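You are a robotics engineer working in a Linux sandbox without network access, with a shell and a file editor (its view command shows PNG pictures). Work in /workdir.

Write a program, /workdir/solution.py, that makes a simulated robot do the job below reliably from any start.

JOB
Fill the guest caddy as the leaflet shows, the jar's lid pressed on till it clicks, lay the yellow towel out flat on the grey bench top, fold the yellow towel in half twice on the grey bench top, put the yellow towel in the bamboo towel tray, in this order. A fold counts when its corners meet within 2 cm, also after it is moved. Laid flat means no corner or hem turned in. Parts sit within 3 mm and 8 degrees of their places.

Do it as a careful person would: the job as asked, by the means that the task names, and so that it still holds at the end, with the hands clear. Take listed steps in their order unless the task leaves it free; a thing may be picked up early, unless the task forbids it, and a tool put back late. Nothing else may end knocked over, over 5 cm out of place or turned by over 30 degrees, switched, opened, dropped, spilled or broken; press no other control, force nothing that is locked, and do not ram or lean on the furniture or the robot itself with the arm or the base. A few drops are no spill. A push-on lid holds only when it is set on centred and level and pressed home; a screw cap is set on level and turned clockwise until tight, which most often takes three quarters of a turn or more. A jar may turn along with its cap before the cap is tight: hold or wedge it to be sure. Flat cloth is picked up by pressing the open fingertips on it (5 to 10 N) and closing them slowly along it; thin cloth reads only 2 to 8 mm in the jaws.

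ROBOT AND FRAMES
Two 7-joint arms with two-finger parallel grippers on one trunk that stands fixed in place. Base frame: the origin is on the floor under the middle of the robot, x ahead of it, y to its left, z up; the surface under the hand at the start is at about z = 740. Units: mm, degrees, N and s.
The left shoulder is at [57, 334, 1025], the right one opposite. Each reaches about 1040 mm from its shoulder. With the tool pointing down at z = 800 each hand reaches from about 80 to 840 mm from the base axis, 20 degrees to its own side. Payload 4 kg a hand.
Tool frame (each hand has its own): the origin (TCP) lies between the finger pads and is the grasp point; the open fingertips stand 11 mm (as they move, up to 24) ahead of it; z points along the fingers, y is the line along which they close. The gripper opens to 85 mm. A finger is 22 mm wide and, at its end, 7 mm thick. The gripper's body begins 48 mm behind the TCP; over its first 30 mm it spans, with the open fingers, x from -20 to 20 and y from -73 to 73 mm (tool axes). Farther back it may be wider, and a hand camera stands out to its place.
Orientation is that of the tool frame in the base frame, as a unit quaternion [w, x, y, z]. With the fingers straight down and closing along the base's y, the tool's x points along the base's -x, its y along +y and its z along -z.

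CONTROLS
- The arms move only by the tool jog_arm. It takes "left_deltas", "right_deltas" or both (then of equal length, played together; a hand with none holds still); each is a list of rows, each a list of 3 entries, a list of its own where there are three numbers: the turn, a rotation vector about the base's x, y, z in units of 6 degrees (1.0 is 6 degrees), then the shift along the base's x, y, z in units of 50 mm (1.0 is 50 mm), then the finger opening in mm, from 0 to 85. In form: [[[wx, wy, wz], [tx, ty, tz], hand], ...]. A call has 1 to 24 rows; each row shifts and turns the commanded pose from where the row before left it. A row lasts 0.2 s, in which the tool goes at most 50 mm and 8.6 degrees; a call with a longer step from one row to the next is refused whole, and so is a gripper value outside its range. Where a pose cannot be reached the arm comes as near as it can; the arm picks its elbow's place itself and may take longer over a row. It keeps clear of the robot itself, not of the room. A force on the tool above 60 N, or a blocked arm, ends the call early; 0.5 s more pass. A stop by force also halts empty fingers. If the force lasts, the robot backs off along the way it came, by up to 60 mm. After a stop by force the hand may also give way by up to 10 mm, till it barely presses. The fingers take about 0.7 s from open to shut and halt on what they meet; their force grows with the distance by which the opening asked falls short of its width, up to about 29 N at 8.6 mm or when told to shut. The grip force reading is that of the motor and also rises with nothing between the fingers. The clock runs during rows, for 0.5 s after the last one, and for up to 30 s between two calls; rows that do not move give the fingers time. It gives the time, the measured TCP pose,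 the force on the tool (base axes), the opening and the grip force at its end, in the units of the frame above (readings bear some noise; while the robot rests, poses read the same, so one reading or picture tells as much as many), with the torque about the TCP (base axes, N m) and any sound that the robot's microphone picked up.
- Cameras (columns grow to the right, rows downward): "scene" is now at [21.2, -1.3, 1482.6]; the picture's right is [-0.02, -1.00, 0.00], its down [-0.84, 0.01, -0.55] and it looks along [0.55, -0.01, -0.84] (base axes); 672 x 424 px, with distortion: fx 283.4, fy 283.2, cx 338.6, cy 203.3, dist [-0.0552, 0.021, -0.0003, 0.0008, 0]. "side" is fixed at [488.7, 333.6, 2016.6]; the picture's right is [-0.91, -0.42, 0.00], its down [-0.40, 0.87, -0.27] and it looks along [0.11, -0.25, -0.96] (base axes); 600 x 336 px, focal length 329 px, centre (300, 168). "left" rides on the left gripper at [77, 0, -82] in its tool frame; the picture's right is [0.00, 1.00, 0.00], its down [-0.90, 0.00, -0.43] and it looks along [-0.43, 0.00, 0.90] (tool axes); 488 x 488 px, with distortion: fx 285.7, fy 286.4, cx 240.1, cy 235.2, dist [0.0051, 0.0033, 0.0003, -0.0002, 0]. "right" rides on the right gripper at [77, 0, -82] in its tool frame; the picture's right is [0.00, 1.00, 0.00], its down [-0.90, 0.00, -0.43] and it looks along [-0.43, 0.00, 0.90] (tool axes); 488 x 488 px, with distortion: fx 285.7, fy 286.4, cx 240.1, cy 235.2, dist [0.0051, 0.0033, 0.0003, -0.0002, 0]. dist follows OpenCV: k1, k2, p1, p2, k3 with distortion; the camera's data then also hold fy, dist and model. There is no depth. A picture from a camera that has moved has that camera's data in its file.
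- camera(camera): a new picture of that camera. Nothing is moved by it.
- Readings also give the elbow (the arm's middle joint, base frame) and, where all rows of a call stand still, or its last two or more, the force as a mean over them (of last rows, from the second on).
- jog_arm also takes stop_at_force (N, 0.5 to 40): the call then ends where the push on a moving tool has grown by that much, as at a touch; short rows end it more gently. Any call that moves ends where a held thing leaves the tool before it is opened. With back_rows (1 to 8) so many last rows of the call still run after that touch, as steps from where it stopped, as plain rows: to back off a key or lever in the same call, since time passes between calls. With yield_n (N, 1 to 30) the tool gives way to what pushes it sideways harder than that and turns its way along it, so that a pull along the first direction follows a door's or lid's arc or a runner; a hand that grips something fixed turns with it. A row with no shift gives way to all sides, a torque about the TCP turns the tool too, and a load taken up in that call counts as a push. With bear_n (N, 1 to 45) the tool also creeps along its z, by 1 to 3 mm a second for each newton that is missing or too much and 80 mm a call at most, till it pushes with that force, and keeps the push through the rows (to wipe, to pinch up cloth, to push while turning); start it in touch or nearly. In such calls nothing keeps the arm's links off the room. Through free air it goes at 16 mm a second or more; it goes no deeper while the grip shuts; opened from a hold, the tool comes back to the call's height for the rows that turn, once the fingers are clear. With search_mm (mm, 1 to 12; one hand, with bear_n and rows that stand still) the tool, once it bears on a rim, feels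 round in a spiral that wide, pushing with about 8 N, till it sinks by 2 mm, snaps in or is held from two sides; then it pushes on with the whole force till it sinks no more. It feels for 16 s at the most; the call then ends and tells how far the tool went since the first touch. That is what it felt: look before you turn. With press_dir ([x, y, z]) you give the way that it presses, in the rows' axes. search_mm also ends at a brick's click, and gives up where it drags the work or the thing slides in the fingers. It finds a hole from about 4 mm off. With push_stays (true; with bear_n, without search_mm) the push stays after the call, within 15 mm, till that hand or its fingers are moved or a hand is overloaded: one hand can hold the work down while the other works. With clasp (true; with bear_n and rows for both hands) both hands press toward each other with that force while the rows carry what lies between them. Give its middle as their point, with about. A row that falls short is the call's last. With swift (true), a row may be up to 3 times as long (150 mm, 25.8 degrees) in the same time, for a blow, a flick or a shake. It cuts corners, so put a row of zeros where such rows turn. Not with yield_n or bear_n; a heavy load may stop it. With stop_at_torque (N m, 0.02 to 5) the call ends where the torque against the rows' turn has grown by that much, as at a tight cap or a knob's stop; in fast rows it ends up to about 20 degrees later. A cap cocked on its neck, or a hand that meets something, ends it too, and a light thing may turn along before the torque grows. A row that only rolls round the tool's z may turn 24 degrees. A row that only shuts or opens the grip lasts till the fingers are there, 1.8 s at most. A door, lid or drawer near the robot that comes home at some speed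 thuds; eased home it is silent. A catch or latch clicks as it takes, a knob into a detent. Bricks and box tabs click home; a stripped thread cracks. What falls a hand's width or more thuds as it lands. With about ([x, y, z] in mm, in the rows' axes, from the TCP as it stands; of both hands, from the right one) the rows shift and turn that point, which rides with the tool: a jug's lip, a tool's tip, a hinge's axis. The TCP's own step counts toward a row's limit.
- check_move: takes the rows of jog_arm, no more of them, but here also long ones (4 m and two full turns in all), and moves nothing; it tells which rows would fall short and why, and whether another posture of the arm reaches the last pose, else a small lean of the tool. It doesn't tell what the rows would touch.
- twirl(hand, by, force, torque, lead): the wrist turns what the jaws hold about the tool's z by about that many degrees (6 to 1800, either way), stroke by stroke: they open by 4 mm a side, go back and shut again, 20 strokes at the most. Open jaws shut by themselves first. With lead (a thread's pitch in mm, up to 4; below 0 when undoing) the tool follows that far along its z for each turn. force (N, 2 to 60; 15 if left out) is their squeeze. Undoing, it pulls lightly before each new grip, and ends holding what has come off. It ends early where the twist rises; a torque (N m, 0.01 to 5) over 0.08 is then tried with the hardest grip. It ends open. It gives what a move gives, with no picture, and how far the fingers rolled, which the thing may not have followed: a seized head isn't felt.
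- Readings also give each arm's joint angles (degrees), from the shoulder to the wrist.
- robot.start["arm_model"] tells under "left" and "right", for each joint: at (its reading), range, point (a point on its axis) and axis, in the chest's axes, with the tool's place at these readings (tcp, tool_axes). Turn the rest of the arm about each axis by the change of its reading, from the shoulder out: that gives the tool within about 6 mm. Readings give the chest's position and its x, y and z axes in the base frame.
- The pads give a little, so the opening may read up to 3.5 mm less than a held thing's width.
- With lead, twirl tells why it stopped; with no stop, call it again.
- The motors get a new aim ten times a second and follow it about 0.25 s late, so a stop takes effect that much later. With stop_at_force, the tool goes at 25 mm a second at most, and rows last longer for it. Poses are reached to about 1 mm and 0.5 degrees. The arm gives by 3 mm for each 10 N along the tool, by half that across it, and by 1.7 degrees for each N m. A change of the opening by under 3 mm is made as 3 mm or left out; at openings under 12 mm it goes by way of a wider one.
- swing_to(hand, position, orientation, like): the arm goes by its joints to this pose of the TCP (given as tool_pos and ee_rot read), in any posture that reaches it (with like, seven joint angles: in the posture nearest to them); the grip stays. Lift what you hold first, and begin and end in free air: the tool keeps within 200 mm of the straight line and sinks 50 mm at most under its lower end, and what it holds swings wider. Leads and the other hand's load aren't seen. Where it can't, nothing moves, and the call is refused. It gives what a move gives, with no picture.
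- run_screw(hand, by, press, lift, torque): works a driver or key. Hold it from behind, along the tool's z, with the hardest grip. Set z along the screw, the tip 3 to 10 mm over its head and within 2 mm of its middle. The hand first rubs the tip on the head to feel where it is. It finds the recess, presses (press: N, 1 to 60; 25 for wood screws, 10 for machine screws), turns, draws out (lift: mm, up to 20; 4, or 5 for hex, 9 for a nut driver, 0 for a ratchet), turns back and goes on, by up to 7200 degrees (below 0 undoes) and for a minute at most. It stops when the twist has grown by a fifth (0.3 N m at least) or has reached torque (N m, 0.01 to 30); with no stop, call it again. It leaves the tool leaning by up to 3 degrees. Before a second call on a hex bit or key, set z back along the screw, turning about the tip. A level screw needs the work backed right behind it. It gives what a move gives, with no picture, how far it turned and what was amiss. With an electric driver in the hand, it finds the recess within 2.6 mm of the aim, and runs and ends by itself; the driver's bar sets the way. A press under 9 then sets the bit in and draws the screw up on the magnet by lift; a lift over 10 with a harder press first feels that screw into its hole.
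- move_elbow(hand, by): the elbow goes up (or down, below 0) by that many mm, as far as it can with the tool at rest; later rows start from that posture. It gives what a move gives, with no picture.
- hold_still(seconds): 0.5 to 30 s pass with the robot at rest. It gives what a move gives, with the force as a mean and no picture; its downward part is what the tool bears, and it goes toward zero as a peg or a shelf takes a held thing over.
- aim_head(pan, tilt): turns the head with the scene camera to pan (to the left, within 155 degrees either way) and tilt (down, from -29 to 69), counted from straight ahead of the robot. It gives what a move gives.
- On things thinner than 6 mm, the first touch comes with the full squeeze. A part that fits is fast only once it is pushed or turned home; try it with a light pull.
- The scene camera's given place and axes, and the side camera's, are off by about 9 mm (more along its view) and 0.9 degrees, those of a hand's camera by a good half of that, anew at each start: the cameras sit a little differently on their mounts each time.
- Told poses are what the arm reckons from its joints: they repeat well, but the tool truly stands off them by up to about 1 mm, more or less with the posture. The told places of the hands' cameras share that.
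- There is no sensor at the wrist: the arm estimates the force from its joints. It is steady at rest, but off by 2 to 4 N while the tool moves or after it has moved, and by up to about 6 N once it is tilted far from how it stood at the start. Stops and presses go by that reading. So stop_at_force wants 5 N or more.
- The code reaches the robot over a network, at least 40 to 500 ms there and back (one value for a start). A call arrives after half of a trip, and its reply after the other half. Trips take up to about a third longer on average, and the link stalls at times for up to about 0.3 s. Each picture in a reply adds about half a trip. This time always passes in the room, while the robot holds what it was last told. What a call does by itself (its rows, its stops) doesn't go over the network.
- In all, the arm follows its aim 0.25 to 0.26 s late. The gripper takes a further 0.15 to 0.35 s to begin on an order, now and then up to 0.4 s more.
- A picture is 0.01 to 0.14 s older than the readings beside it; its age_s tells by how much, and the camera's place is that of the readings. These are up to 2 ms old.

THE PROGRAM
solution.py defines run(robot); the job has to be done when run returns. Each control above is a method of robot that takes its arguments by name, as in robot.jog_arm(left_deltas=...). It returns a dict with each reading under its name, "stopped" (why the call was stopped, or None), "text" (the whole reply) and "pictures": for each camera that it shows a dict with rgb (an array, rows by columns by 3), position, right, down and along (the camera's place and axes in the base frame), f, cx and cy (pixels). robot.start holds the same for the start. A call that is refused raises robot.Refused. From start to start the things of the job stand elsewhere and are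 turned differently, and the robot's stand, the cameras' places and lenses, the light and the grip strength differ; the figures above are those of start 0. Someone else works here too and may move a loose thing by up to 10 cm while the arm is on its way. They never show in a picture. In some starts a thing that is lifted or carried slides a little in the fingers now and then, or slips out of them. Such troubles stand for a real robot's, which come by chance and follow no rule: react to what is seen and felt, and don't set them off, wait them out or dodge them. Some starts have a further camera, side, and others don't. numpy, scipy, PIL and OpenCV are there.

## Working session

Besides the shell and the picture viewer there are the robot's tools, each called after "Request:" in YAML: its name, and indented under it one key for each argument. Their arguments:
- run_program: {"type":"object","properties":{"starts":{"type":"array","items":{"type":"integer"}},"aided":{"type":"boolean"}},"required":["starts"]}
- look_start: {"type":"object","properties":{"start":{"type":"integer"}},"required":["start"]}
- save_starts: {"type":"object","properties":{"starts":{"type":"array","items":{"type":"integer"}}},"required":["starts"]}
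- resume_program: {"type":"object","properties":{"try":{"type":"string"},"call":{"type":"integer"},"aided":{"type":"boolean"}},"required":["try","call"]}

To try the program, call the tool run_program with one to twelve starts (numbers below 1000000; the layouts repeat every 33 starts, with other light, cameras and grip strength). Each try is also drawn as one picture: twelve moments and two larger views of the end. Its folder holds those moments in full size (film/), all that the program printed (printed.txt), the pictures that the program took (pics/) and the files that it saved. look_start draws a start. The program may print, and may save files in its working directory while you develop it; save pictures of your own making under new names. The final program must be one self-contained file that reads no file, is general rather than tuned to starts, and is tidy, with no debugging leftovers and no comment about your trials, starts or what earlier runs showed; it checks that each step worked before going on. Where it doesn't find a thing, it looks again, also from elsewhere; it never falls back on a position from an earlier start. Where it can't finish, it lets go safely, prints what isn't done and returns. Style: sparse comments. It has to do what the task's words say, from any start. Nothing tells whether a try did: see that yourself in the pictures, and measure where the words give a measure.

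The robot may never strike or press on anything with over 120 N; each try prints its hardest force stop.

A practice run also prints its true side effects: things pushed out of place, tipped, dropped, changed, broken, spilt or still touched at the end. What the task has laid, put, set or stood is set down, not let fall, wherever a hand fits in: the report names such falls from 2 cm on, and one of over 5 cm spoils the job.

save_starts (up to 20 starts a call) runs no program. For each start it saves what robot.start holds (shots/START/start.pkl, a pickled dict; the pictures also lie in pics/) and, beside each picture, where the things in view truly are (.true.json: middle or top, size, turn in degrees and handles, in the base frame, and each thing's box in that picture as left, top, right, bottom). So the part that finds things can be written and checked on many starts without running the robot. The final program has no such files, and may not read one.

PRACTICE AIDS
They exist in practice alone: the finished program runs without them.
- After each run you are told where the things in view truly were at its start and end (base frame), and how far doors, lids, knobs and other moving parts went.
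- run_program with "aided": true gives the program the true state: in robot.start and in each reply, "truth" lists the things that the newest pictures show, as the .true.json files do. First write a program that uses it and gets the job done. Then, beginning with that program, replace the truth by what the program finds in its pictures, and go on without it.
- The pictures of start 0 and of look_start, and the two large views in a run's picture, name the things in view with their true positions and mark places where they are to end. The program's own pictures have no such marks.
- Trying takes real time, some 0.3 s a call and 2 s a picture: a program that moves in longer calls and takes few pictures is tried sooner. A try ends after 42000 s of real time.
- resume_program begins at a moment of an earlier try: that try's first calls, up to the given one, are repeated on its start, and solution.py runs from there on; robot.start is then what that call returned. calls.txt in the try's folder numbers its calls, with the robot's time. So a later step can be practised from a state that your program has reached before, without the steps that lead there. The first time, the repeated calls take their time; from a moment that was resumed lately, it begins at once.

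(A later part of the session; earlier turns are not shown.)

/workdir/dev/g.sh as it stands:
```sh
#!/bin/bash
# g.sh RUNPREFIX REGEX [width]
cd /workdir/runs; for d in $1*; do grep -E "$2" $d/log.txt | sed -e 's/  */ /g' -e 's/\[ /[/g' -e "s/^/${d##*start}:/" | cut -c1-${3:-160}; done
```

Request:
run_program:
  starts: [67,69,71,78,80,82,83,87,90,94,96,98]
  aided: true

```text
start 67: the program ran to its end; ended at 490 s after 163 calls; force stops 0; side effects: none; picture: runs/047_start67/film.png
truly, at the start (base frame, mm): walnut guest caddy middle [639.0, 139.0, 753.0], turned 8.0 degrees; green shampoo bottle middle [730.0, 423.0, 786.0], turned -87.0 degrees; yellow conditioner bottle middle [725.0, 513.0, 786.0], turned -87.0 degrees; blue shower gel bottle middle [732.0, 378.0, 786.0], turned -87.0 degrees; pink body milk bottle middle [727.0, 468.0, 786.0], turned -87.0 degrees; cotton pad jar middle [656.0, 489.0, 769.0], turned -87.0 degrees; white tumbler middle [661.0, 394.0, 785.0], turned -87.0 degrees; guest soap dish middle [524.0, 470.0, 754.0], turned -87.0 degrees; lavender soap bar middle [589.0, 481.0, 758.0], turned -87.0 degrees; wooden jar lid middle [591.0, 391.0, 754.0], turned -87.0 degrees; yellow towel middle [624.0, -106.0, 762.0], its own corners [[634.0, 0.0, 743.0], [542.0, -96.0, 749.0], [490.0, -200.0, 747.0], [690.0, -43.0, 762.0]], 26% lying open; grey bench top top [600.0, -10.0, 740.0], turned -90.0 degrees; bamboo towel tray top [630.0, -450.0, 746.0], turned -90.0 degrees; cream toiletries tray middle [624.0, 437.0, 746.0], turned -87.0 degrees; guest caddy leaflet middle [892.0, 220.0, 873.0], turned -90.0 degrees
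truly, at the end (base frame, mm): walnut guest caddy middle [639.0, 139.0, 753.0], turned 8.0 degrees; green shampoo bottle middle [730.0, 423.0, 786.0], turned -87.0 degrees; yellow conditioner bottle middle [725.0, 513.0, 786.0], turned -87.0 degrees; blue shower gel bottle middle [732.0, 378.0, 786.0], turned -87.0 degrees; pink body milk bottle middle [727.0, 468.0, 786.0], turned -87.0 degrees; cotton pad jar middle [656.0, 489.0, 769.0], turned -87.0 degrees; white tumbler middle [661.0, 394.0, 785.0], turned -87.0 degrees; guest soap dish middle [524.0, 470.0, 754.0], turned -87.0 degrees; lavender soap bar middle [589.0, 481.0, 758.0], turned -87.0 degrees; wooden jar lid middle [591.0, 391.0, 754.0], turned -87.0 degrees; yellow towel middle [644.0, -451.0, 758.0], its own corners [[548.0, -376.0, 762.0], [549.0, -382.0, 754.0], [554.0, -379.0, 749.0], [541.0, -409.0, 771.0]], 27% lying open; grey bench top top [600.0, -10.0, 740.0], turned -90.0 degrees; bamboo towel tray top [630.0, -450.0, 746.0], turned -90.0 degrees; bamboo towel tray middle [630.0, -450.0, 754.0], turned -90.0 degrees; cream toiletries tray middle [624.0, 437.0, 746.0], turned -87.0 degrees

start 69: the program ran to its end; ended at 454 s after 168 calls; force stops 0; side effects: none; picture: runs/047_start69/film.png
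truly, at the start (base frame, mm): walnut guest caddy middle [503.0, 121.0, 753.0], turned -66.0 degrees; green shampoo bottle middle [734.0, 358.0, 786.0], turned -88.0 degrees; yellow conditioner bottle middle [731.0, 448.0, 786.0], turned -88.0 degrees; blue shower gel bottle middle [735.0, 313.0, 786.0], turned -88.0 degrees; pink body milk bottle middle [732.0, 403.0, 786.0], turned -88.0 degrees; cotton pad jar middle [673.0, 402.0, 769.0], turned -17.0 degrees; white tumbler middle [665.0, 331.0, 785.0], turned -88.0 degrees; guest soap dish middle [529.0, 410.0, 754.0], turned -88.0 degrees; lavender soap bar middle [595.0, 419.0, 758.0], turned -88.0 degrees; wooden jar lid middle [595.0, 329.0, 754.0], turned -88.0 degrees; yellow towel middle [712.0, -177.0, 762.0], its own corners [[684.0, -70.0, 744.0], [633.0, -192.0, 748.0], [611.0, -315.0, 744.0], [739.0, -98.0, 785.0]], 26% lying open; grey bench top top [600.0, -60.0, 740.0], turned -90.0 degrees; bamboo towel tray top [630.0, -500.0, 746.0], turned -90.0 degrees; cream toiletries tray middle [628.0, 375.0, 746.0], turned -88.0 degrees; guest caddy leaflet middle [888.0, 131.0, 873.0], turned -89.0 degrees; bamboo towel tray middle [630.0, -500.0, 754.0], turned -90.0 degrees
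truly, at the end (base frame, mm): walnut guest caddy middle [503.0, 121.0, 753.0], turned -66.0 degrees; green shampoo bottle middle [734.0, 358.0, 786.0], turned -88.0 degrees; yellow conditioner bottle middle [731.0, 448.0, 786.0], turned -88.0 degrees; blue shower gel bottle middle [735.0, 313.0, 786.0], turned -88.0 degrees; pink body milk bottle middle [732.0, 403.0, 786.0], turned -88.0 degrees; cotton pad jar middle [673.0, 402.0, 769.0], turned -17.0 degrees; white tumbler middle [665.0, 331.0, 785.0], turned -88.0 degrees; guest soap dish middle [529.0, 410.0, 754.0], turned -88.0 degrees; lavender soap bar middle [595.0, 419.0, 758.0], turned -88.0 degrees; wooden jar lid middle [595.0, 329.0, 754.0], turned -88.0 degrees; yellow towel middle [638.0, -505.0, 758.0], its own corners [[536.0, -466.0, 765.0], [563.0, -428.0, 749.0], [543.0, -433.0, 749.0], [545.0, -422.0, 764.0]], 28% lying open; grey bench top top [600.0, -60.0, 740.0], turned -90.0 degrees; bamboo towel tray top [630.0, -500.0, 746.0], turned -90.0 degrees; bamboo towel tray middle [630.0, -500.0, 754.0], turned -90.0 degrees; cream toiletries tray middle [628.0, 375.0, 746.0], turned -88.0 degrees

start 71: the program ran to its end; ended at 504 s after 195 calls; force stops 0; side effects: none; picture: runs/047_start71/film.png
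truly, at the start (base frame, mm): walnut guest caddy middle [529.0, 145.0, 753.0], turned -112.0 degrees; green shampoo bottle middle [725.0, 400.0, 786.0], turned -90.0 degrees; yellow conditioner bottle middle [725.0, 490.0, 786.0], turned -90.0 degrees; blue shower gel bottle middle [725.0, 355.0, 786.0], turned -90.0 degrees; pink body milk bottle middle [725.0, 445.0, 786.0], turned -90.0 degrees; cotton pad jar middle [669.0, 443.0, 769.0], turned 75.0 degrees; white tumbler middle [655.0, 375.0, 785.0], turned -90.0 degrees; guest soap dish middle [522.0, 458.0, 754.0], turned -90.0 degrees; lavender soap bar middle [588.0, 465.0, 758.0], turned -90.0 degrees; wooden jar lid middle [585.0, 375.0, 754.0], turned -90.0 degrees; yellow towel middle [615.0, -117.0, 763.0], its own corners [[594.0, 1.0, 743.0], [533.0, -116.0, 754.0], [491.0, -220.0, 746.0], [659.0, -27.0, 766.0]], 26% lying open; grey bench top top [600.0, -10.0, 740.0], turned -90.0 degrees; bamboo towel tray top [630.0, -450.0, 746.0], turned -90.0 degrees; cream toiletries tray middle [620.0, 420.0, 746.0], turned -90.0 degrees; bamboo towel tray middle [630.0, -450.0, 754.0], turned -90.0 degrees
truly, at the end (base frame, mm): walnut guest caddy middle [529.0, 145.0, 753.0], turned -112.0 degrees; green shampoo bottle middle [725.0, 400.0, 786.0], turned -90.0 degrees; yellow conditioner bottle middle [725.0, 490.0, 786.0], turned -90.0 degrees; blue shower gel bottle middle [725.0, 355.0, 786.0], turned -90.0 degrees; pink body milk bottle middle [725.0, 445.0, 786.0], turned -90.0 degrees; cotton pad jar middle [669.0, 443.0, 769.0], turned 75.0 degrees; white tumbler middle [655.0, 375.0, 785.0], turned -90.0 degrees; guest soap dish middle [522.0, 458.0, 754.0], turned -90.0 degrees;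 lavender soap bar middle [588.0, 465.0, 758.0], turned -90.0 degrees; wooden jar lid middle [585.0, 375.0, 754.0], turned -90.0 degrees; yellow towel middle [628.0, -449.0, 758.0], its own corners [[538.0, -372.0, 761.0], [536.0, -377.0, 754.0], [534.0, -383.0, 749.0], [534.0, -388.0, 768.0]], 28% lying open; grey bench top top [600.0, -10.0, 740.0], turned -90.0 degrees; bamboo towel tray top [630.0, -450.0, 746.0], turned -90.0 degrees; bamboo towel tray middle [630.0, -450.0, 754.0], turned -90.0 degrees; cream toiletries tray middle [620.0, 420.0, 746.0], turned -90.0 degrees

start 78: the program ran to its end; ended at 522 s after 184 calls; force stops 0; side effects: none; picture: runs/047_start78/film.png
truly, at the start (base frame, mm): walnut guest caddy middle [607.0, 97.0, 753.0], turned -125.0 degrees; green shampoo bottle middle [727.0, 360.0, 786.0], turned -88.0 degrees; yellow conditioner bottle middle [724.0, 450.0, 786.0], turned -88.0 degrees; blue shower gel bottle middle [729.0, 315.0, 786.0], turned -88.0 degrees; pink body milk bottle middle [725.0, 405.0, 786.0], turned -88.0 degrees; cotton pad jar middle [654.0, 427.0, 769.0], turned -88.0 degrees; white tumbler middle [658.0, 332.0, 785.0], turned -88.0 degrees; guest soap dish middle [522.0, 410.0, 754.0], turned -88.0 degrees; lavender soap bar middle [588.0, 420.0, 758.0], turned -88.0 degrees; wooden jar lid middle [588.0, 330.0, 754.0], turned -88.0 degrees; yellow towel middle [692.0, -171.0, 763.0], its own corners [[646.0, -72.0, 744.0], [621.0, -200.0, 746.0], [619.0, -315.0, 746.0], [708.0, -84.0, 789.0]], 25% lying open; grey bench top top [600.0, -60.0, 740.0], turned -90.0 degrees; bamboo towel tray top [630.0, -500.0, 746.0], turned -90.0 degrees; cream toiletries tray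 middle [621.0, 376.0, 746.0], turned -88.0 degrees; guest caddy leaflet middle [888.0, 132.0, 873.0], turned -93.0 degrees; bamboo towel tray middle [630.0, -500.0, 754.0], turned -90.0 degrees
truly, at the end (base frame, mm): walnut guest caddy middle [607.0, 97.0, 753.0], turned -125.0 degrees; green shampoo bottle middle [727.0, 360.0, 786.0], turned -88.0 degrees; yellow conditioner bottle middle [724.0, 450.0, 786.0], turned -88.0 degrees; blue shower gel bottle middle [729.0, 315.0, 786.0], turned -88.0 degrees; pink body milk bottle middle [725.0, 405.0, 786.0], turned -88.0 degrees; cotton pad jar middle [654.0, 427.0, 769.0], turned -88.0 degrees; white tumbler middle [658.0, 332.0, 785.0], turned -88.0 degrees; guest soap dish middle [522.0, 410.0, 754.0], turned -88.0 degrees; lavender soap bar middle [588.0, 420.0, 758.0], turned -88.0 degrees; wooden jar lid middle [588.0, 330.0, 754.0], turned -88.0 degrees; yellow towel middle [530.0, -234.0, 745.0], its own corners [[345.0, -395.0, 743.0], [361.0, -115.0, 743.0], [694.0, -63.0, 753.0], [736.0, -344.0, 748.0]], 90% lying open; grey bench top top [600.0, -60.0, 740.0], turned -90.0 degrees; bamboo towel tray top [630.0, -500.0, 746.0], turned -90.0 degrees; cream toiletries tray middle [621.0, 376.0, 746.0], turned -88.0 degrees; bamboo towel tray middle [630.0, -500.0, 754.0], turned -90.0 degrees
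^^^^
  File "solution.py", line 1819, in _logged
    if r.get('time_s', 0) > CAP: raise RuntimeError('time cap')
                                 ^^^^^^^^^^^^^^^^^^^^^^^^^^^^^^
RuntimeError: time cap

start 80: the program ran to its end; ended at 318 s after 119 calls; force stops 0; side effects: none; picture: runs/047_start80/film.png
truly, at the start (base frame, mm): walnut guest caddy middle [599.0, 170.0, 753.0], turned -137.0 degrees; green shampoo bottle middle [736.0, 419.0, 786.0], turned -89.0 degrees; yellow conditioner bottle middle [735.0, 509.0, 786.0], turned -89.0 degrees; blue shower gel bottle middle [736.0, 374.0, 786.0], turned -89.0 degrees; pink body milk bottle middle [735.0, 464.0, 786.0], turned -89.0 degrees; cotton pad jar middle [665.0, 488.0, 769.0], turned -89.0 degrees; white tumbler middle [666.0, 393.0, 785.0], turned -89.0 degrees; guest soap dish middle [532.0, 475.0, 754.0], turned -89.0 degrees; lavender soap bar middle [598.0, 483.0, 758.0], turned -89.0 degrees; wooden jar lid middle [596.0, 393.0, 754.0], turned -89.0 degrees; yellow towel middle [697.0, -124.0, 762.0], its own corners [[684.0, -14.0, 743.0], [605.0, -139.0, 777.0], [582.0, -240.0, 747.0], [763.0, -65.0, 760.0]], 25% lying open; grey bench top top [600.0, -10.0, 740.0], turned -90.0 degrees; bamboo towel tray top [630.0, -450.0, 746.0], turned -90.0 degrees; cream toiletries tray middle [631.0, 438.0, 746.0], turned -89.0 degrees; guest caddy leaflet middle [887.0, 212.0, 873.0], turned -90.0 degrees; bamboo towel tray middle [630.0, -450.0, 754.0], turned -90.0 degrees
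truly, at the end (base frame, mm): walnut guest caddy middle [599.0, 170.0, 753.0], turned -137.0 degrees; green shampoo bottle middle [736.0, 419.0, 786.0], turned -89.0 degrees; yellow conditioner bottle middle [735.0, 509.0, 786.0], turned -89.0 degrees; blue shower gel bottle middle [736.0, 374.0, 786.0], turned -89.0 degrees; pink body milk bottle middle [735.0, 464.0, 786.0], turned -89.0 degrees; cotton pad jar middle [665.0, 488.0, 769.0], turned -89.0 degrees; white tumbler middle [666.0, 393.0, 785.0], turned -89.0 degrees; guest soap dish middle [532.0, 475.0, 754.0], turned -89.0 degrees; lavender soap bar middle [598.0, 483.0, 758.0], turned -89.0 degrees; wooden jar lid middle [596.0, 393.0, 754.0], turned -89.0 degrees; yellow towel middle [627.0, -448.0, 758.0], its own corners [[540.0, -371.0, 749.0], [532.0, -397.0, 774.0], [539.0, -367.0, 762.0], [535.0, -371.0, 755.0]], 27% lying open; grey bench top top [600.0, -10.0, 740.0], turned -90.0 degrees; bamboo towel tray top [630.0, -450.0, 746.0], turned -90.0 degrees; bamboo towel tray middle [630.0, -450.0, 754.0], turned -90.0 degrees; cream toiletries tray middle [631.0, 438.0, 746.0], turned -89.0 degrees

start 82: the program ran to its end; ended at 402 s after 153 calls; force stops 0; side effects: none; picture: runs/047_start82/film.png
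truly, at the start (base frame, mm): walnut guest caddy middle [661.0, 36.0, 753.0], turned -7.0 degrees; green shampoo bottle middle [775.0, 300.0, 786.0], turned -90.0 degrees; yellow conditioner bottle middle [775.0, 390.0, 786.0], turned -90.0 degrees; blue shower gel bottle middle [775.0, 255.0, 786.0], turned -90.0 degrees; pink body milk bottle middle [775.0, 345.0, 786.0], turned -90.0 degrees; cotton pad jar middle [705.0, 370.0, 769.0], turned -90.0 degrees; white tumbler middle [705.0, 275.0, 785.0], turned -90.0 degrees; guest soap dish middle [572.0, 358.0, 754.0], turned -90.0 degrees; lavender soap bar middle [638.0, 365.0, 758.0], turned -90.0 degrees; wooden jar lid middle [635.0, 275.0, 754.0], turned -90.0 degrees; yellow towel middle [690.0, -209.0, 761.0], its own corners [[676.0, -97.0, 746.0], [591.0, -193.0, 759.0], [571.0, -324.0, 746.0], [766.0, -149.0, 763.0]], 26% lying open; grey bench top top [650.0, -110.0, 740.0], turned -90.0 degrees; bamboo towel tray top [680.0, -550.0, 746.0], turned -90.0 degrees; cream toiletries tray middle [670.0, 320.0, 746.0], turned -90.0 degrees
truly, at the end (base frame, mm): walnut guest caddy middle [661.0, 36.0, 753.0], turned -7.0 degrees; green shampoo bottle middle [775.0, 300.0, 786.0], turned -90.0 degrees; yellow conditioner bottle middle [775.0, 390.0, 786.0], turned -90.0 degrees; blue shower gel bottle middle [775.0, 255.0, 786.0], turned -90.0 degrees; pink body milk bottle middle [775.0, 345.0, 786.0], turned -90.0 degrees; cotton pad jar middle [705.0, 370.0, 769.0], turned -90.0 degrees; white tumbler middle [705.0, 275.0, 785.0], turned -90.0 degrees; guest soap dish middle [572.0, 358.0, 754.0], turned -90.0 degrees; lavender soap bar middle [638.0, 365.0, 758.0], turned -90.0 degrees; wooden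 jar lid middle [635.0, 275.0, 754.0], turned -90.0 degrees; yellow towel middle [686.0, -549.0, 759.0], its own corners [[601.0, -463.0, 754.0], [590.0, -481.0, 755.0], [590.0, -480.0, 749.0], [593.0, -491.0, 764.0]], 27% lying open; grey bench top top [650.0, -110.0, 740.0], turned -90.0 degrees; bamboo towel tray top [680.0, -550.0, 746.0], turned -90.0 degrees; bamboo towel tray middle [680.0, -550.0, 754.0], turned -90.0 degrees; cream toiletries tray middle [670.0, 320.0, 746.0], turned -90.0 degrees

start 83: the program ran to its end; ended at 458 s after 175 calls; force stops 0; side effects: none; picture: runs/047_start83/film.png
truly, at the start (base frame, mm): walnut guest caddy middle [551.0, 49.0, 753.0], turned 47.0 degrees; green shampoo bottle middle [725.0, 300.0, 786.0], turned -90.0 degrees; yellow conditioner bottle middle [725.0, 390.0, 786.0], turned -90.0 degrees; blue shower gel bottle middle [725.0, 255.0, 786.0], turned -90.0 degrees; pink body milk bottle middle [725.0, 345.0, 786.0], turned -90.0 degrees; cotton pad jar middle [653.0, 348.0, 769.0], turned 110.0 degrees; white tumbler middle [655.0, 275.0, 785.0], turned -90.0 degrees; guest soap dish middle [522.0, 358.0, 754.0], turned -90.0 degrees; lavender soap bar middle [588.0, 365.0, 758.0], turned -90.0 degrees; wooden jar lid middle [585.0, 275.0, 754.0], turned -90.0 degrees; yellow towel middle [618.0, -215.0, 763.0], its own corners [[589.0, -106.0, 745.0], [543.0, -225.0, 748.0], [525.0, -352.0, 748.0], [639.0, -129.0, 785.0]], 25% lying open; grey bench top top [600.0, -110.0, 740.0], turned -90.0 degrees; bamboo towel tray top [630.0, -550.0, 746.0], turned -90.0 degrees; cream toiletries tray middle [620.0, 320.0, 746.0], turned -90.0 degrees; guest caddy leaflet middle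 [886.0, 88.0, 873.0], turned -87.0 degrees
truly, at the end (base frame, mm): walnut guest caddy middle [551.0, 49.0, 753.0], turned 47.0 degrees; green shampoo bottle middle [725.0, 300.0, 786.0], turned -90.0 degrees; yellow conditioner bottle middle [725.0, 390.0, 786.0], turned -90.0 degrees; blue shower gel bottle middle [725.0, 255.0, 786.0], turned -90.0 degrees; pink body milk bottle middle [725.0, 345.0, 786.0], turned -90.0 degrees; cotton pad jar middle [653.0, 348.0, 769.0], turned 110.0 degrees; white tumbler middle [655.0, 275.0, 785.0], turned -90.0 degrees; guest soap dish middle [522.0, 358.0, 754.0], turned -90.0 degrees; lavender soap bar middle [588.0, 365.0, 758.0], turned -90.0 degrees; wooden jar lid middle [585.0, 275.0, 754.0], turned -90.0 degrees; yellow towel middle [641.0, -549.0, 758.0], its own corners [[543.0, -486.0, 749.0], [546.0, -490.0, 766.0], [551.0, -475.0, 762.0], [540.0, -479.0, 754.0]], 27% lying open; grey bench top top [600.0, -110.0, 740.0], turned -90.0 degrees; bamboo towel tray top [630.0, -550.0, 746.0], turned -90.0 degrees; bamboo towel tray middle [630.0, -550.0, 754.0], turned -90.0 degrees; cream toiletries tray middle [620.0, 320.0, 746.0], turned -90.0 degrees

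start 87: the program ran to its end; ended at 352 s after 124 calls; force stops 0; side effects: none; picture: runs/047_start87/film.png
truly, at the start (base frame, mm): walnut guest caddy middle [596.0, 176.0, 753.0], turned 21.0 degrees; green shampoo bottle middle [737.0, 404.0, 786.0], turned -90.0 degrees; yellow conditioner bottle middle [737.0, 494.0, 786.0], turned -90.0 degrees; blue shower gel bottle middle [736.0, 359.0, 786.0], turned -90.0 degrees; pink body milk bottle middle [737.0, 449.0, 786.0], turned -90.0 degrees; cotton pad jar middle [667.0, 474.0, 769.0], turned -90.0 degrees; white tumbler middle [666.0, 379.0, 785.0], turned -90.0 degrees; guest soap dish middle [534.0, 463.0, 754.0], turned -90.0 degrees; lavender soap bar middle [600.0, 470.0, 758.0], turned -90.0 degrees; wooden jar lid middle [596.0, 380.0, 754.0], turned -90.0 degrees; yellow towel middle [635.0, -93.0, 763.0], its own corners [[594.0, 7.0, 745.0], [560.0, -117.0, 746.0], [547.0, -231.0, 747.0], [657.0, -11.0, 796.0]], 26% lying open; grey bench top top [600.0, -10.0, 740.0], turned -90.0 degrees; bamboo towel tray top [630.0, -450.0, 746.0], turned -90.0 degrees; cream toiletries tray middle [632.0, 424.0, 746.0], turned -90.0 degrees
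truly, at the end (base frame, mm): walnut guest caddy middle [596.0, 176.0, 753.0], turned 21.0 degrees; green shampoo bottle middle [737.0, 404.0, 786.0], turned -90.0 degrees; yellow conditioner bottle middle [737.0, 494.0, 786.0], turned -90.0 degrees; blue shower gel bottle middle [736.0, 359.0, 786.0], turned -90.0 degrees; pink body milk bottle middle [737.0, 449.0, 786.0], turned -90.0 degrees; cotton pad jar middle [667.0, 474.0, 769.0], turned -90.0 degrees; white tumbler middle [666.0, 379.0, 785.0], turned -90.0 degrees; guest soap dish middle [534.0, 463.0, 754.0], turned -90.0 degrees; lavender soap bar middle [600.0, 470.0, 758.0], turned -90.0 degrees; wooden jar lid middle [596.0, 380.0, 754.0], turned -90.0 degrees; yellow towel middle [647.0, -449.0, 757.0], its own corners [[555.0, -375.0, 749.0], [541.0, -409.0, 771.0], [552.0, -373.0, 763.0], [554.0, -377.0, 754.0]], 28% lying open; grey bench top top [600.0, -10.0, 740.0], turned -90.0 degrees; bamboo towel tray top [630.0, -450.0, 746.0], turned -90.0 degrees; bamboo towel tray middle [630.0, -450.0, 754.0], turned -90.0 degrees; cream toiletries tray middle [632.0, 424.0, 746.0], turned -90.0 degrees

start 90: the program ran to its end; ended at 434 s after 139 calls; force stops 0; side effects: none; picture: runs/047_start90/film.png
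truly, at the start (base frame, mm): walnut guest caddy middle [612.0, 196.0, 753.0], turned 156.0 degrees; green shampoo bottle middle [722.0, 460.0, 786.0], turned -94.0 degrees; yellow conditioner bottle middle [729.0, 549.0, 786.0], turned -94.0 degrees; blue shower gel bottle middle [719.0, 415.0, 786.0], turned -94.0 degrees; pink body milk bottle middle [725.0, 504.0, 786.0], turned -94.0 degrees; cotton pad jar middle [657.0, 534.0, 769.0], turned -94.0 degrees; white tumbler middle [651.0, 439.0, 785.0], turned -94.0 degrees; guest soap dish middle [524.0, 531.0, 754.0], turned -94.0 degrees; lavender soap bar middle [590.0, 534.0, 758.0], turned -94.0 degrees; wooden jar lid middle [581.0, 444.0, 754.0], turned -94.0 degrees; yellow towel middle [595.0, -55.0, 762.0], its own corners [[536.0, 37.0, 745.0], [525.0, -99.0, 756.0], [544.0, -215.0, 744.0], [601.0, 28.0, 771.0]], 26% lying open; grey bench top top [600.0, 40.0, 740.0], turned -90.0 degrees; bamboo towel tray top [630.0, -400.0, 746.0], turned -90.0 degrees; cream toiletries tray middle [619.0, 487.0, 746.0], turned -94.0 degrees; guest caddy leaflet middle [893.0, 298.0, 873.0], turned -91.0 degrees; bamboo towel tray middle [630.0, -400.0, 754.0], turned -90.0 degrees
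truly, at the end (base frame, mm): walnut guest caddy middle [612.0, 196.0, 753.0], turned 156.0 degrees; green shampoo bottle middle [722.0, 460.0, 786.0], turned -94.0 degrees; yellow conditioner bottle middle [729.0, 549.0, 786.0], turned -94.0 degrees; blue shower gel bottle middle [719.0, 415.0, 786.0], turned -94.0 degrees; pink body milk bottle middle [725.0, 504.0, 786.0], turned -94.0 degrees; cotton pad jar middle [657.0, 534.0, 769.0], turned -94.0 degrees; white tumbler middle [651.0, 439.0, 785.0], turned -94.0 degrees; guest soap dish middle [524.0, 531.0, 754.0], turned -94.0 degrees; lavender soap bar middle [590.0, 534.0, 758.0], turned -94.0 degrees; wooden jar lid middle [581.0, 444.0, 754.0], turned -94.0 degrees; yellow towel middle [617.0, -409.0, 761.0], its own corners [[526.0, -339.0, 749.0], [524.0, -443.0, 779.0], [516.0, -393.0, 779.0], [524.0, -333.0, 761.0]], 24% lying open; grey bench top top [600.0, 40.0, 740.0], turned -90.0 degrees; bamboo towel tray top [630.0, -400.0, 746.0], turned -90.0 degrees; bamboo towel tray middle [630.0, -400.0, 754.0], turned -90.0 degrees; cream toiletries tray middle [619.0, 487.0, 746.0], turned -94.0 degrees

start 94: the program ran to its end; ended at 344 s after 126 calls; force stops 0; side effects: none; picture: runs/047_start94/film.png
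truly, at the start (base frame, mm): walnut guest caddy middle [597.0, 126.0, 753.0], turned -162.0 degrees; green shampoo bottle middle [733.0, 356.0, 786.0], turned -94.0 degrees; yellow conditioner bottle middle [739.0, 446.0, 786.0], turned -94.0 degrees; blue shower gel bottle middle [730.0, 311.0, 786.0], turned -94.0 degrees; pink body milk bottle middle [736.0, 401.0, 786.0], turned -94.0 degrees; cotton pad jar middle [668.0, 431.0, 769.0], turned -94.0 degrees; white tumbler middle [661.0, 336.0, 785.0], turned -94.0 degrees; guest soap dish middle [535.0, 429.0, 754.0], turned -94.0 degrees; lavender soap bar middle [601.0, 431.0, 758.0], turned -94.0 degrees; wooden jar lid middle [591.0, 342.0, 754.0], turned -94.0 degrees; yellow towel middle [642.0, -145.0, 762.0], its own corners [[629.0, -34.0, 743.0], [558.0, -147.0, 747.0], [532.0, -267.0, 747.0], [682.0, -56.0, 778.0]], 26% lying open; grey bench top top [600.0, -60.0, 740.0], turned -90.0 degrees; bamboo towel tray top [630.0, -500.0, 746.0], turned -90.0 degrees; cream toiletries tray middle [630.0, 384.0, 746.0], turned -94.0 degrees; bamboo towel tray middle [630.0, -500.0, 754.0], turned -90.0 degrees
truly, at the end (base frame, mm): walnut guest caddy middle [597.0, 126.0, 753.0], turned -162.0 degrees; green shampoo bottle middle [733.0, 356.0, 786.0], turned -94.0 degrees; yellow conditioner bottle middle [739.0, 446.0, 786.0], turned -94.0 degrees; blue shower gel bottle middle [730.0, 311.0, 786.0], turned -94.0 degrees; pink body milk bottle middle [736.0, 401.0, 786.0], turned -94.0 degrees; cotton pad jar middle [668.0, 431.0, 769.0], turned -94.0 degrees; white tumbler middle [661.0, 336.0, 785.0], turned -94.0 degrees; guest soap dish middle [535.0, 429.0, 754.0], turned -94.0 degrees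; lavender soap bar middle [601.0, 431.0, 758.0], turned -94.0 degrees; wooden jar lid middle [591.0, 342.0, 754.0], turned -94.0 degrees; yellow towel middle [630.0, -501.0, 758.0], its own corners [[531.0, -436.0, 749.0], [529.0, -458.0, 772.0], [540.0, -422.0, 762.0], [530.0, -437.0, 758.0]], 27% lying open; grey bench top top [600.0, -60.0, 740.0], turned -90.0 degrees; bamboo towel tray top [630.0, -500.0, 746.0], turned -90.0 degrees; bamboo towel tray middle [630.0, -500.0, 754.0], turned -90.0 degrees; cream toiletries tray middle [630.0, 384.0, 746.0], turned -94.0 degrees

start 96: the program ran to its end; ended at 500 s after 162 calls; force stops 0; side effects: none; picture: runs/047_start96/film.png
truly, at the start (base frame, mm): walnut guest caddy middle [524.0, 247.0, 753.0], turned -49.0 degrees; green shampoo bottle middle [725.0, 500.0, 786.0], turned -90.0 degrees; yellow conditioner bottle middle [725.0, 590.0, 786.0], turned -90.0 degrees; blue shower gel bottle middle [725.0, 455.0, 786.0], turned -90.0 degrees; pink body milk bottle middle [725.0, 545.0, 786.0], turned -90.0 degrees; cotton pad jar middle [658.0, 582.0, 769.0], turned -144.0 degrees; white tumbler middle [655.0, 475.0, 785.0], turned -90.0 degrees; guest soap dish middle [522.0, 558.0, 754.0], turned -90.0 degrees; lavender soap bar middle [588.0, 565.0, 758.0], turned -90.0 degrees; wooden jar lid middle [585.0, 475.0, 754.0], turned -90.0 degrees; yellow towel middle [623.0, -9.0, 761.0], its own corners [[597.0, 97.0, 745.0], [530.0, -27.0, 782.0], [521.0, -131.0, 745.0], [658.0, 84.0, 759.0]], 26% lying open; grey bench top top [600.0, 90.0, 740.0], turned -90.0 degrees; bamboo towel tray top [630.0, -350.0, 746.0], turned -90.0 degrees; cream toiletries tray middle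 [620.0, 520.0, 746.0], turned -90.0 degrees; guest caddy leaflet middle [885.0, 322.0, 873.0], turned -87.0 degrees
truly, at the end (base frame, mm): walnut guest caddy middle [524.0, 247.0, 753.0], turned -49.0 degrees; green shampoo bottle middle [725.0, 500.0, 786.0], turned -90.0 degrees; yellow conditioner bottle middle [725.0, 590.0, 786.0], turned -90.0 degrees; blue shower gel bottle middle [725.0, 455.0, 786.0], turned -90.0 degrees; pink body milk bottle middle [725.0, 545.0, 786.0], turned -90.0 degrees; cotton pad jar middle [658.0, 582.0, 769.0], turned -144.0 degrees; white tumbler middle [655.0, 475.0, 785.0], turned -90.0 degrees; guest soap dish middle [522.0, 558.0, 754.0], turned -90.0 degrees; lavender soap bar middle [588.0, 565.0, 758.0], turned -90.0 degrees; wooden jar lid middle [585.0, 475.0, 754.0], turned -90.0 degrees; yellow towel middle [639.0, -343.0, 758.0], its own corners [[558.0, -258.0, 763.0], [543.0, -268.0, 754.0], [541.0, -272.0, 749.0], [550.0, -284.0, 769.0]], 28% lying open; grey bench top top [600.0, 90.0, 740.0], turned -90.0 degrees; bamboo towel tray top [630.0, -350.0, 746.0], turned -90.0 degrees; bamboo towel tray middle [630.0, -350.0, 754.0], turned -90.0 degrees; cream toiletries tray middle [620.0, 520.0, 746.0], turned -90.0 degrees

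start 98: the program ran to its end; ended at 523 s after 204 calls; force stops 0; side effects: guest towel is still touched; picture: runs/047_start98/film.png
truly, at the start (base frame, mm): walnut guest caddy middle [568.0, 220.0, 753.0], turned 15.0 degrees; green shampoo bottle middle [722.0, 507.0, 786.0], turned -92.0 degrees; yellow conditioner bottle middle [725.0, 597.0, 786.0], turned -92.0 degrees; blue shower gel bottle middle [721.0, 462.0, 786.0], turned -92.0 degrees; pink body milk bottle middle [724.0, 552.0, 786.0], turned -92.0 degrees; cotton pad jar middle [654.0, 579.0, 769.0], turned -92.0 degrees; white tumbler middle [652.0, 484.0, 785.0], turned -92.0 degrees; guest soap dish middle [521.0, 571.0, 754.0], turned -92.0 degrees; lavender soap bar middle [587.0, 576.0, 758.0], turned -92.0 degrees; wooden jar lid middle [582.0, 486.0, 754.0], turned -92.0 degrees; yellow towel middle [644.0, 2.0, 763.0], its own corners [[642.0, 108.0, 743.0], [565.0, 6.0, 752.0], [513.0, -101.0, 745.0], [714.0, 50.0, 767.0]], 25% lying open; grey bench top top [600.0, 90.0, 740.0], turned -90.0 degrees; bamboo towel tray top [630.0, -350.0, 746.0], turned -90.0 degrees; cream toiletries tray middle [618.0, 530.0, 746.0], turned -92.0 degrees
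truly, at the end (base frame, mm): walnut guest caddy middle [568.0, 220.0, 753.0], turned 15.0 degrees; green shampoo bottle middle [722.0, 507.0, 786.0], turned -92.0 degrees; yellow conditioner bottle middle [725.0, 597.0, 786.0], turned -92.0 degrees; blue shower gel bottle middle [721.0, 462.0, 786.0], turned -92.0 degrees; pink body milk bottle middle [724.0, 552.0, 786.0], turned -92.0 degrees; cotton pad jar middle [654.0, 579.0, 769.0], turned -92.0 degrees; white tumbler middle [652.0, 484.0, 785.0], turned -92.0 degrees; guest soap dish middle [521.0, 571.0, 754.0], turned -92.0 degrees; lavender soap bar middle [587.0, 576.0, 758.0], turned -92.0 degrees; wooden jar lid middle [582.0, 486.0, 754.0], turned -92.0 degrees; yellow towel middle [487.0, -85.0, 960.0], its own corners [[490.0, 147.0, 1057.0], [475.0, -6.0, 815.0], [484.0, -315.0, 1056.0], [465.0, -150.0, 854.0]], 23% lying open; grey bench top top [600.0, 90.0, 740.0], turned -90.0 degrees; bamboo towel tray top [630.0, -350.0, 746.0], turned -90.0 degrees; bamboo towel tray middle [630.0, -350.0, 754.0], turned -90.0 degrees
^^^^
  File "solution.py", line 1819, in _logged
    if r.get('time_s', 0) > CAP: raise RuntimeError('time cap')
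                                 ^^^^^^^^^^^^^^^^^^^^^^^^^^^^^^
RuntimeError: time cap
```

```bash
cd /workdir; dev/g.sh 047 "SCORE|> fold|> slid" 200 | sed -e 's/,//g' -e 's/SCORE //' -e 's/\] \[/|/g'; dev/g.sh 047 "leant|blocked|stopped in" 2000 | grep -v "the push" | sed 's/jog_a.*o[0-9.]* //' | cut -c1-150 | head -20
```

```text
67:flat t 337.3 open 1.0 top 747.0 spread 498 pairs [295 299|[244 -306 743|244 -7 743|641 -6 747|641 -301 743]]
67: > fold1 [[593 -131|431 -10|257 -256|417 -370]|202. 301. 197. 296.] 4
67:fold1 t 390.9 open 0.52 top 757.0 spread 302 pairs [5 18|[258 -254 750|431 -10 743|447 -19 743|260 -249 743]]
67: > fold2 [[596 -126|428 -13|345 -153|513 -249]|203. 162. 193. 148.] 10
67:fold2 t 439.5 open 0.28 top 773.0 spread 37 pairs [3 19|[427 -13 751|427 -16 743|444 -24 743|411 -40 764]]
67: > slid [[467 -374|266 -369|271 -531|465 -523]|201. 162. 195. 149.] 9
67:slid t 465.5 open 0.27 top 773.0 spread 38 pairs [3 19|[266 -369 751|267 -372 743|286 -369 743|266 -401 765]]
67:tray t 489.5 open 0.27 top 777.0 spread 34 pairs [6 6|[548 -376 762|549 -382 754|554 -379 749|541 -409 771]]
69:flat t 335.3 open 1.0 top 753.0 spread 495 pairs [293 298|[642 -340 746|641 -47 753|245 -45 743|244 -343 744]]
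69: > fold1 [[602 -195|433 -68|259 -312|421 -428]|212. 300. 200. 295.] 11
69:fold1 t 371.4 open 0.53 top 757.0 spread 308 pairs [12 32|[268 -301 743|462 -78 743|432 -66 743|260 -310 749]]
69: > fold2 [[595 -196|436 -69|344 -190|507 -305]|203. 152. 199. 140.] 13
69:fold2 t 413.9 open 0.28 top 780.0 spread 44 pairs [13 21|[414 -102 762|453 -81 743|423 -71 743|436 -68 758]]
69: > slid [[474 -424|277 -397|256 -547|456 -566]|199. 152. 201. 143.] 14
69:slid t 432.1 open 0.28 top 781.0 spread 48 pairs [12 22|[270 -439 761|297 -399 743|267 -405 743|275 -396 759]]
69:tray t 453.8 open 0.28 top 789.0 spread 47 pairs [11 19|[536 -466 765|563 -428 749|543 -433 749|545 -422 764]]
71:flat t 369.9 open 1.0 top 748.0 spread 496 pairs [294 298|[244 -308 743|243 -10 743|640 -10 748|642 -304 746]]
71: > fold1 [[594 -126|431 -10|258 -257|423 -372]|201. 301. 200. 300.] 5
71:fold1 t 419.2 open 0.53 top 757.0 spread 303 pairs [7 11|[258 -255 748|430 -11 743|434 -21 743|260 -262 743]]
71: > fold2 [[603 -128|431 -9|344 -132|513 -243]|209. 150. 202. 146.] 9
71:fold2 t 458.7 open 0.28 top 775.0 spread 13 pairs [3 4|[431 -12 758|427 -14 743|432 -24 743|429 -25 763]]
71: > slid [[461 -375|255 -374|251 -525|454 -523]|206. 150. 203. 148.] 9
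71:slid t 482.5 open 0.28 top 773.0 spread 14 pairs [4 4|[256 -376 757|254 -379 743|264 -386 743|261 -389 762]]
71:tray t 503.8 open 0.28 top 776.0 spread 16 pairs [5 5|[538 -372 761|536 -377 754|534 -383 749|534 -388 768]]
80:flat t 194.4 open 1.0 top 748.0 spread 499 pairs [295 298|[642 0 744|644 -295 745|246 -303 745|245 -5 744]]
80: > fold1 [[595 -132|432 -13|258 -257|419 -371]|202. 300. 198. 297.] 5
80:fold1 t 236.9 open 0.53 top 757.0 spread 300 pairs [4 17|[446 -22 743|260 -252 743|259 -256 751|431 -13 746]]
80: > fold2 [[597 -134|428 -13|346 -152|515 -245]|207. 162. 193. 138.] 9
80:fold2 t 276.1 open 0.27 top 779.0 spread 35 pairs [2 16|[441 -24 743|412 -43 771|428 -15 757|426 -15 746]]
80: > slid [[458 -379|253 -366|254 -527|448 -521]|205. 160. 194. 143.] 8
80:slid t 295.2 open 0.26 top 779.0 spread 35 pairs [3 16|[270 -368 743|254 -399 771|254 -367 757|252 -369 746]]
80:tray t 318.0 open 0.27 top 777.0 spread 31 pairs [4 5|[540 -371 749|532 -397 774|539 -367 762|535 -371 755]]
82:flat t 282.0 open 1.0 top 746.0 spread 497 pairs [294 295|[291 -395 743|294 -101 743|689 -98 743|688 -393 743]]
82: > fold1 [[646 -234|483 -113|307 -358|467 -471]|202. 302. 196. 297.] 5
82:fold1 t 320.8 open 0.52 top 758.0 spread 302 pairs [7 16|[310 -357 751|483 -116 743|498 -121 743|311 -350 745]]
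82: > fold2 [[652 -239|490 -108|402 -245|570 -350]|208. 163. 198. 138.] 10
82:fold2 t 358.6 open 0.28 top 780.0 spread 26 pairs [11 15|[490 -110 752|480 -121 743|497 -125 743|475 -131 761]]
82: > slid [[520 -476|315 -460|315 -622|515 -619]|205. 161. 200. 144.] 9
82:slid t 378.4 open 0.27 top 780.0 spread 27 pairs [13 14|[316 -462 752|314 -476 743|330 -471 743|314 -489 760]]
82:tray t 401.8 open 0.27 top 781.0 spread 29 pairs [1 10|[601 -463 754|590 -481 755|590 -480 749|593 -491 764]]
83:flat t 319.1 open 1.0 top 749.0 spread 497 pairs [292 295|[736 -113 743|740 -408 743|345 -403 747|341 -111 743]]
83: > fold1 [[594 -230|433 -108|256 -351|417 -471]|202. 301. 201. 299.] 4
83:fold1 t 370.8 open 0.53 top 758.0 spread 301 pairs [8 14|[440 -120 743|260 -355 747|259 -347 752|432 -108 743]]
83: > fold2 [[596 -247|436 -110|345 -236|500 -350]|212. 155. 193. 141.] 8
83:fold2 t 418.3 open 0.28 top 777.0 spread 15 pairs [8 9|[440 -124 743|431 -125 761|440 -113 755|432 -111 743]]
83: > slid [[477 -479|268 -470|273 -626|468 -620]|210. 156. 196. 142.] 8
83:slid t 436.4 open 0.27 top 776.0 spread 15 pairs [8 8|[278 -479 743|272 -485 760|272 -470 755|265 -473 743]]
83:tray t 457.9 open 0.27 top 776.0 spread 16 pairs [5 8|[543 -486 749|546 -490 766|551 -475 762|540 -479 754]]
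87:flat t 203.9 open 1.0 top 748.0 spread 499 pairs [295 297|[644 4 743|640 -291 744|242 -291 743|249 6 743]]
87: > fold1 [[592 -133|427 -18|255 -263|417 -373]|201. 299. 196. 297.] 6
87:fold1 t 261.4 open 0.52 top 755.0 spread 302 pairs [6 10|[439 -19 743|257 -254 743|257 -260 750|429 -18 744]]
87: > fold2 [[593 -133|423 -22|336 -163|513 -252]|202. 166. 198. 143.] 6
87:fold2 t 303.4 open 0.27 top 778.0 spread 41 pairs [2 10|[433 -25 743|400 -49 768|423 -22 761|422 -24 744]]
87: > slid [[468 -378|270 -365|262 -530|460 -521]|199. 165. 198. 143.] 7
87:slid t 328.1 open 0.27 top 778.0 spread 41 pairs [3 10|[279 -363 743|262 -400 768|269 -365 760|269 -368 744]]
87:tray t 351.6 open 0.28 top 781.0 spread 38 pairs [2 4|[555 -375 749|541 -409 771|552 -373 763|554 -377 754]]
90:flat t 265.2 open 1.0 top 749.0 spread 492 pairs [289 299|[717 31 745|720 -258 746|324 -264 744|325 35 747]]
90: > fold1 [[501 -17|447 21|280 -223|415 -324]|66. 296. 168. 319.] 62
90:fold1 t 339.1 open 0.52 top 758.0 spread 298 pairs [1 12|[434 28 743|253 -205 743|253 -206 750|426 37 754]]
90: > fold2 [[585 -89|419 23|340 -75|512 -189]|200. 126. 205. 124.] 38
90:fold2 t 381.7 open 0.25 top 787.0 spread 103 pairs [12 52|[432 23 743|364 -52 775|385 -2 771|424 32 753]]
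90: > slid [[459 -340|260 -327|258 -469|453 -466]|200. 142. 195. 125.] 17
90:slid t 407.6 open 0.24 top 788.0 spread 106 pairs [13 49|[271 -330 743|253 -432 775|244 -373 776|259 -326 752]]
90:tray t 433.2 open 0.24 top 795.0 spread 110 pairs [6 51|[526 -339 749|524 -443 779|516 -393 779|524 -333 761]]
94:flat t 204.1 open 1.0 top 751.0 spread 494 pairs [292 295|[641 -54 745|638 -346 746|241 -344 745|246 -49 751]]
94: > fold1 [[594 -184|435 -61|258 -303|416 -420]|200. 299. 197. 296.] 7
94:fold1 t 253.6 open 0.52 top 758.0 spread 300 pairs [7 13|[446 -68 743|259 -297 743|260 -304 751|434 -64 758]]
94: > fold2 [[600 -174|435 -67|346 -207|521 -300]|196. 166. 197. 148.] 10
94:fold2 t 296.2 open 0.28 top 782.0 spread 36 pairs [12 13|[433 -77 743|409 -91 767|434 -65 756|421 -72 752]]
94: > slid [[454 -424|258 -416|252 -579|450 -571]|197. 164. 198. 147.] 10
94:slid t 321.4 open 0.27 top 782.0 spread 37 pairs [12 13|[262 -424 743|248 -449 767|257 -413 756|249 -426 752]]
94:tray t 343.8 open 0.27 top 783.0 spread 38 pairs [1 17|[531 -436 749|529 -458 772|540 -422 762|530 -437 758]]
96:flat t 348.8 open 0.98 top 749.0 spread 491 pairs [290 298|[327 -217 743|325 81 743|718 80 743|718 -210 743]]
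96: > fold1 [[592 -31|427 86|255 -160|417 -272]|202. 300. 196. 298.] 5
96:fold1 t 407.1 open 0.52 top 756.0 spread 297 pairs [4 11|[257 -161 749|425 84 745|433 77 743|254 -158 743]]
96: > fold2 [[588 -49|420 77|339 -53|504 -151]|210. 153. 191. 132.] 11
96:fold2 t 450.3 open 0.28 top 780.0 spread 28 pairs [9 11|[432 79 757|418 79 745|427 72 743|414 58 763]]
96: > slid [[479 -281|267 -271|271 -424|464 -414]|213. 153. 194. 134.] 11
96:slid t 472.5 open 0.28 top 780.0 spread 29 pairs [9 10|[276 -262 757|265 -269 745|275 -271 743|273 -291 763]]
96:tray t 499.5 open 0.28 top 779.0 spread 27 pairs [4 15|[558 -258 763|543 -268 754|541 -272 749|550 -284 769]]
```

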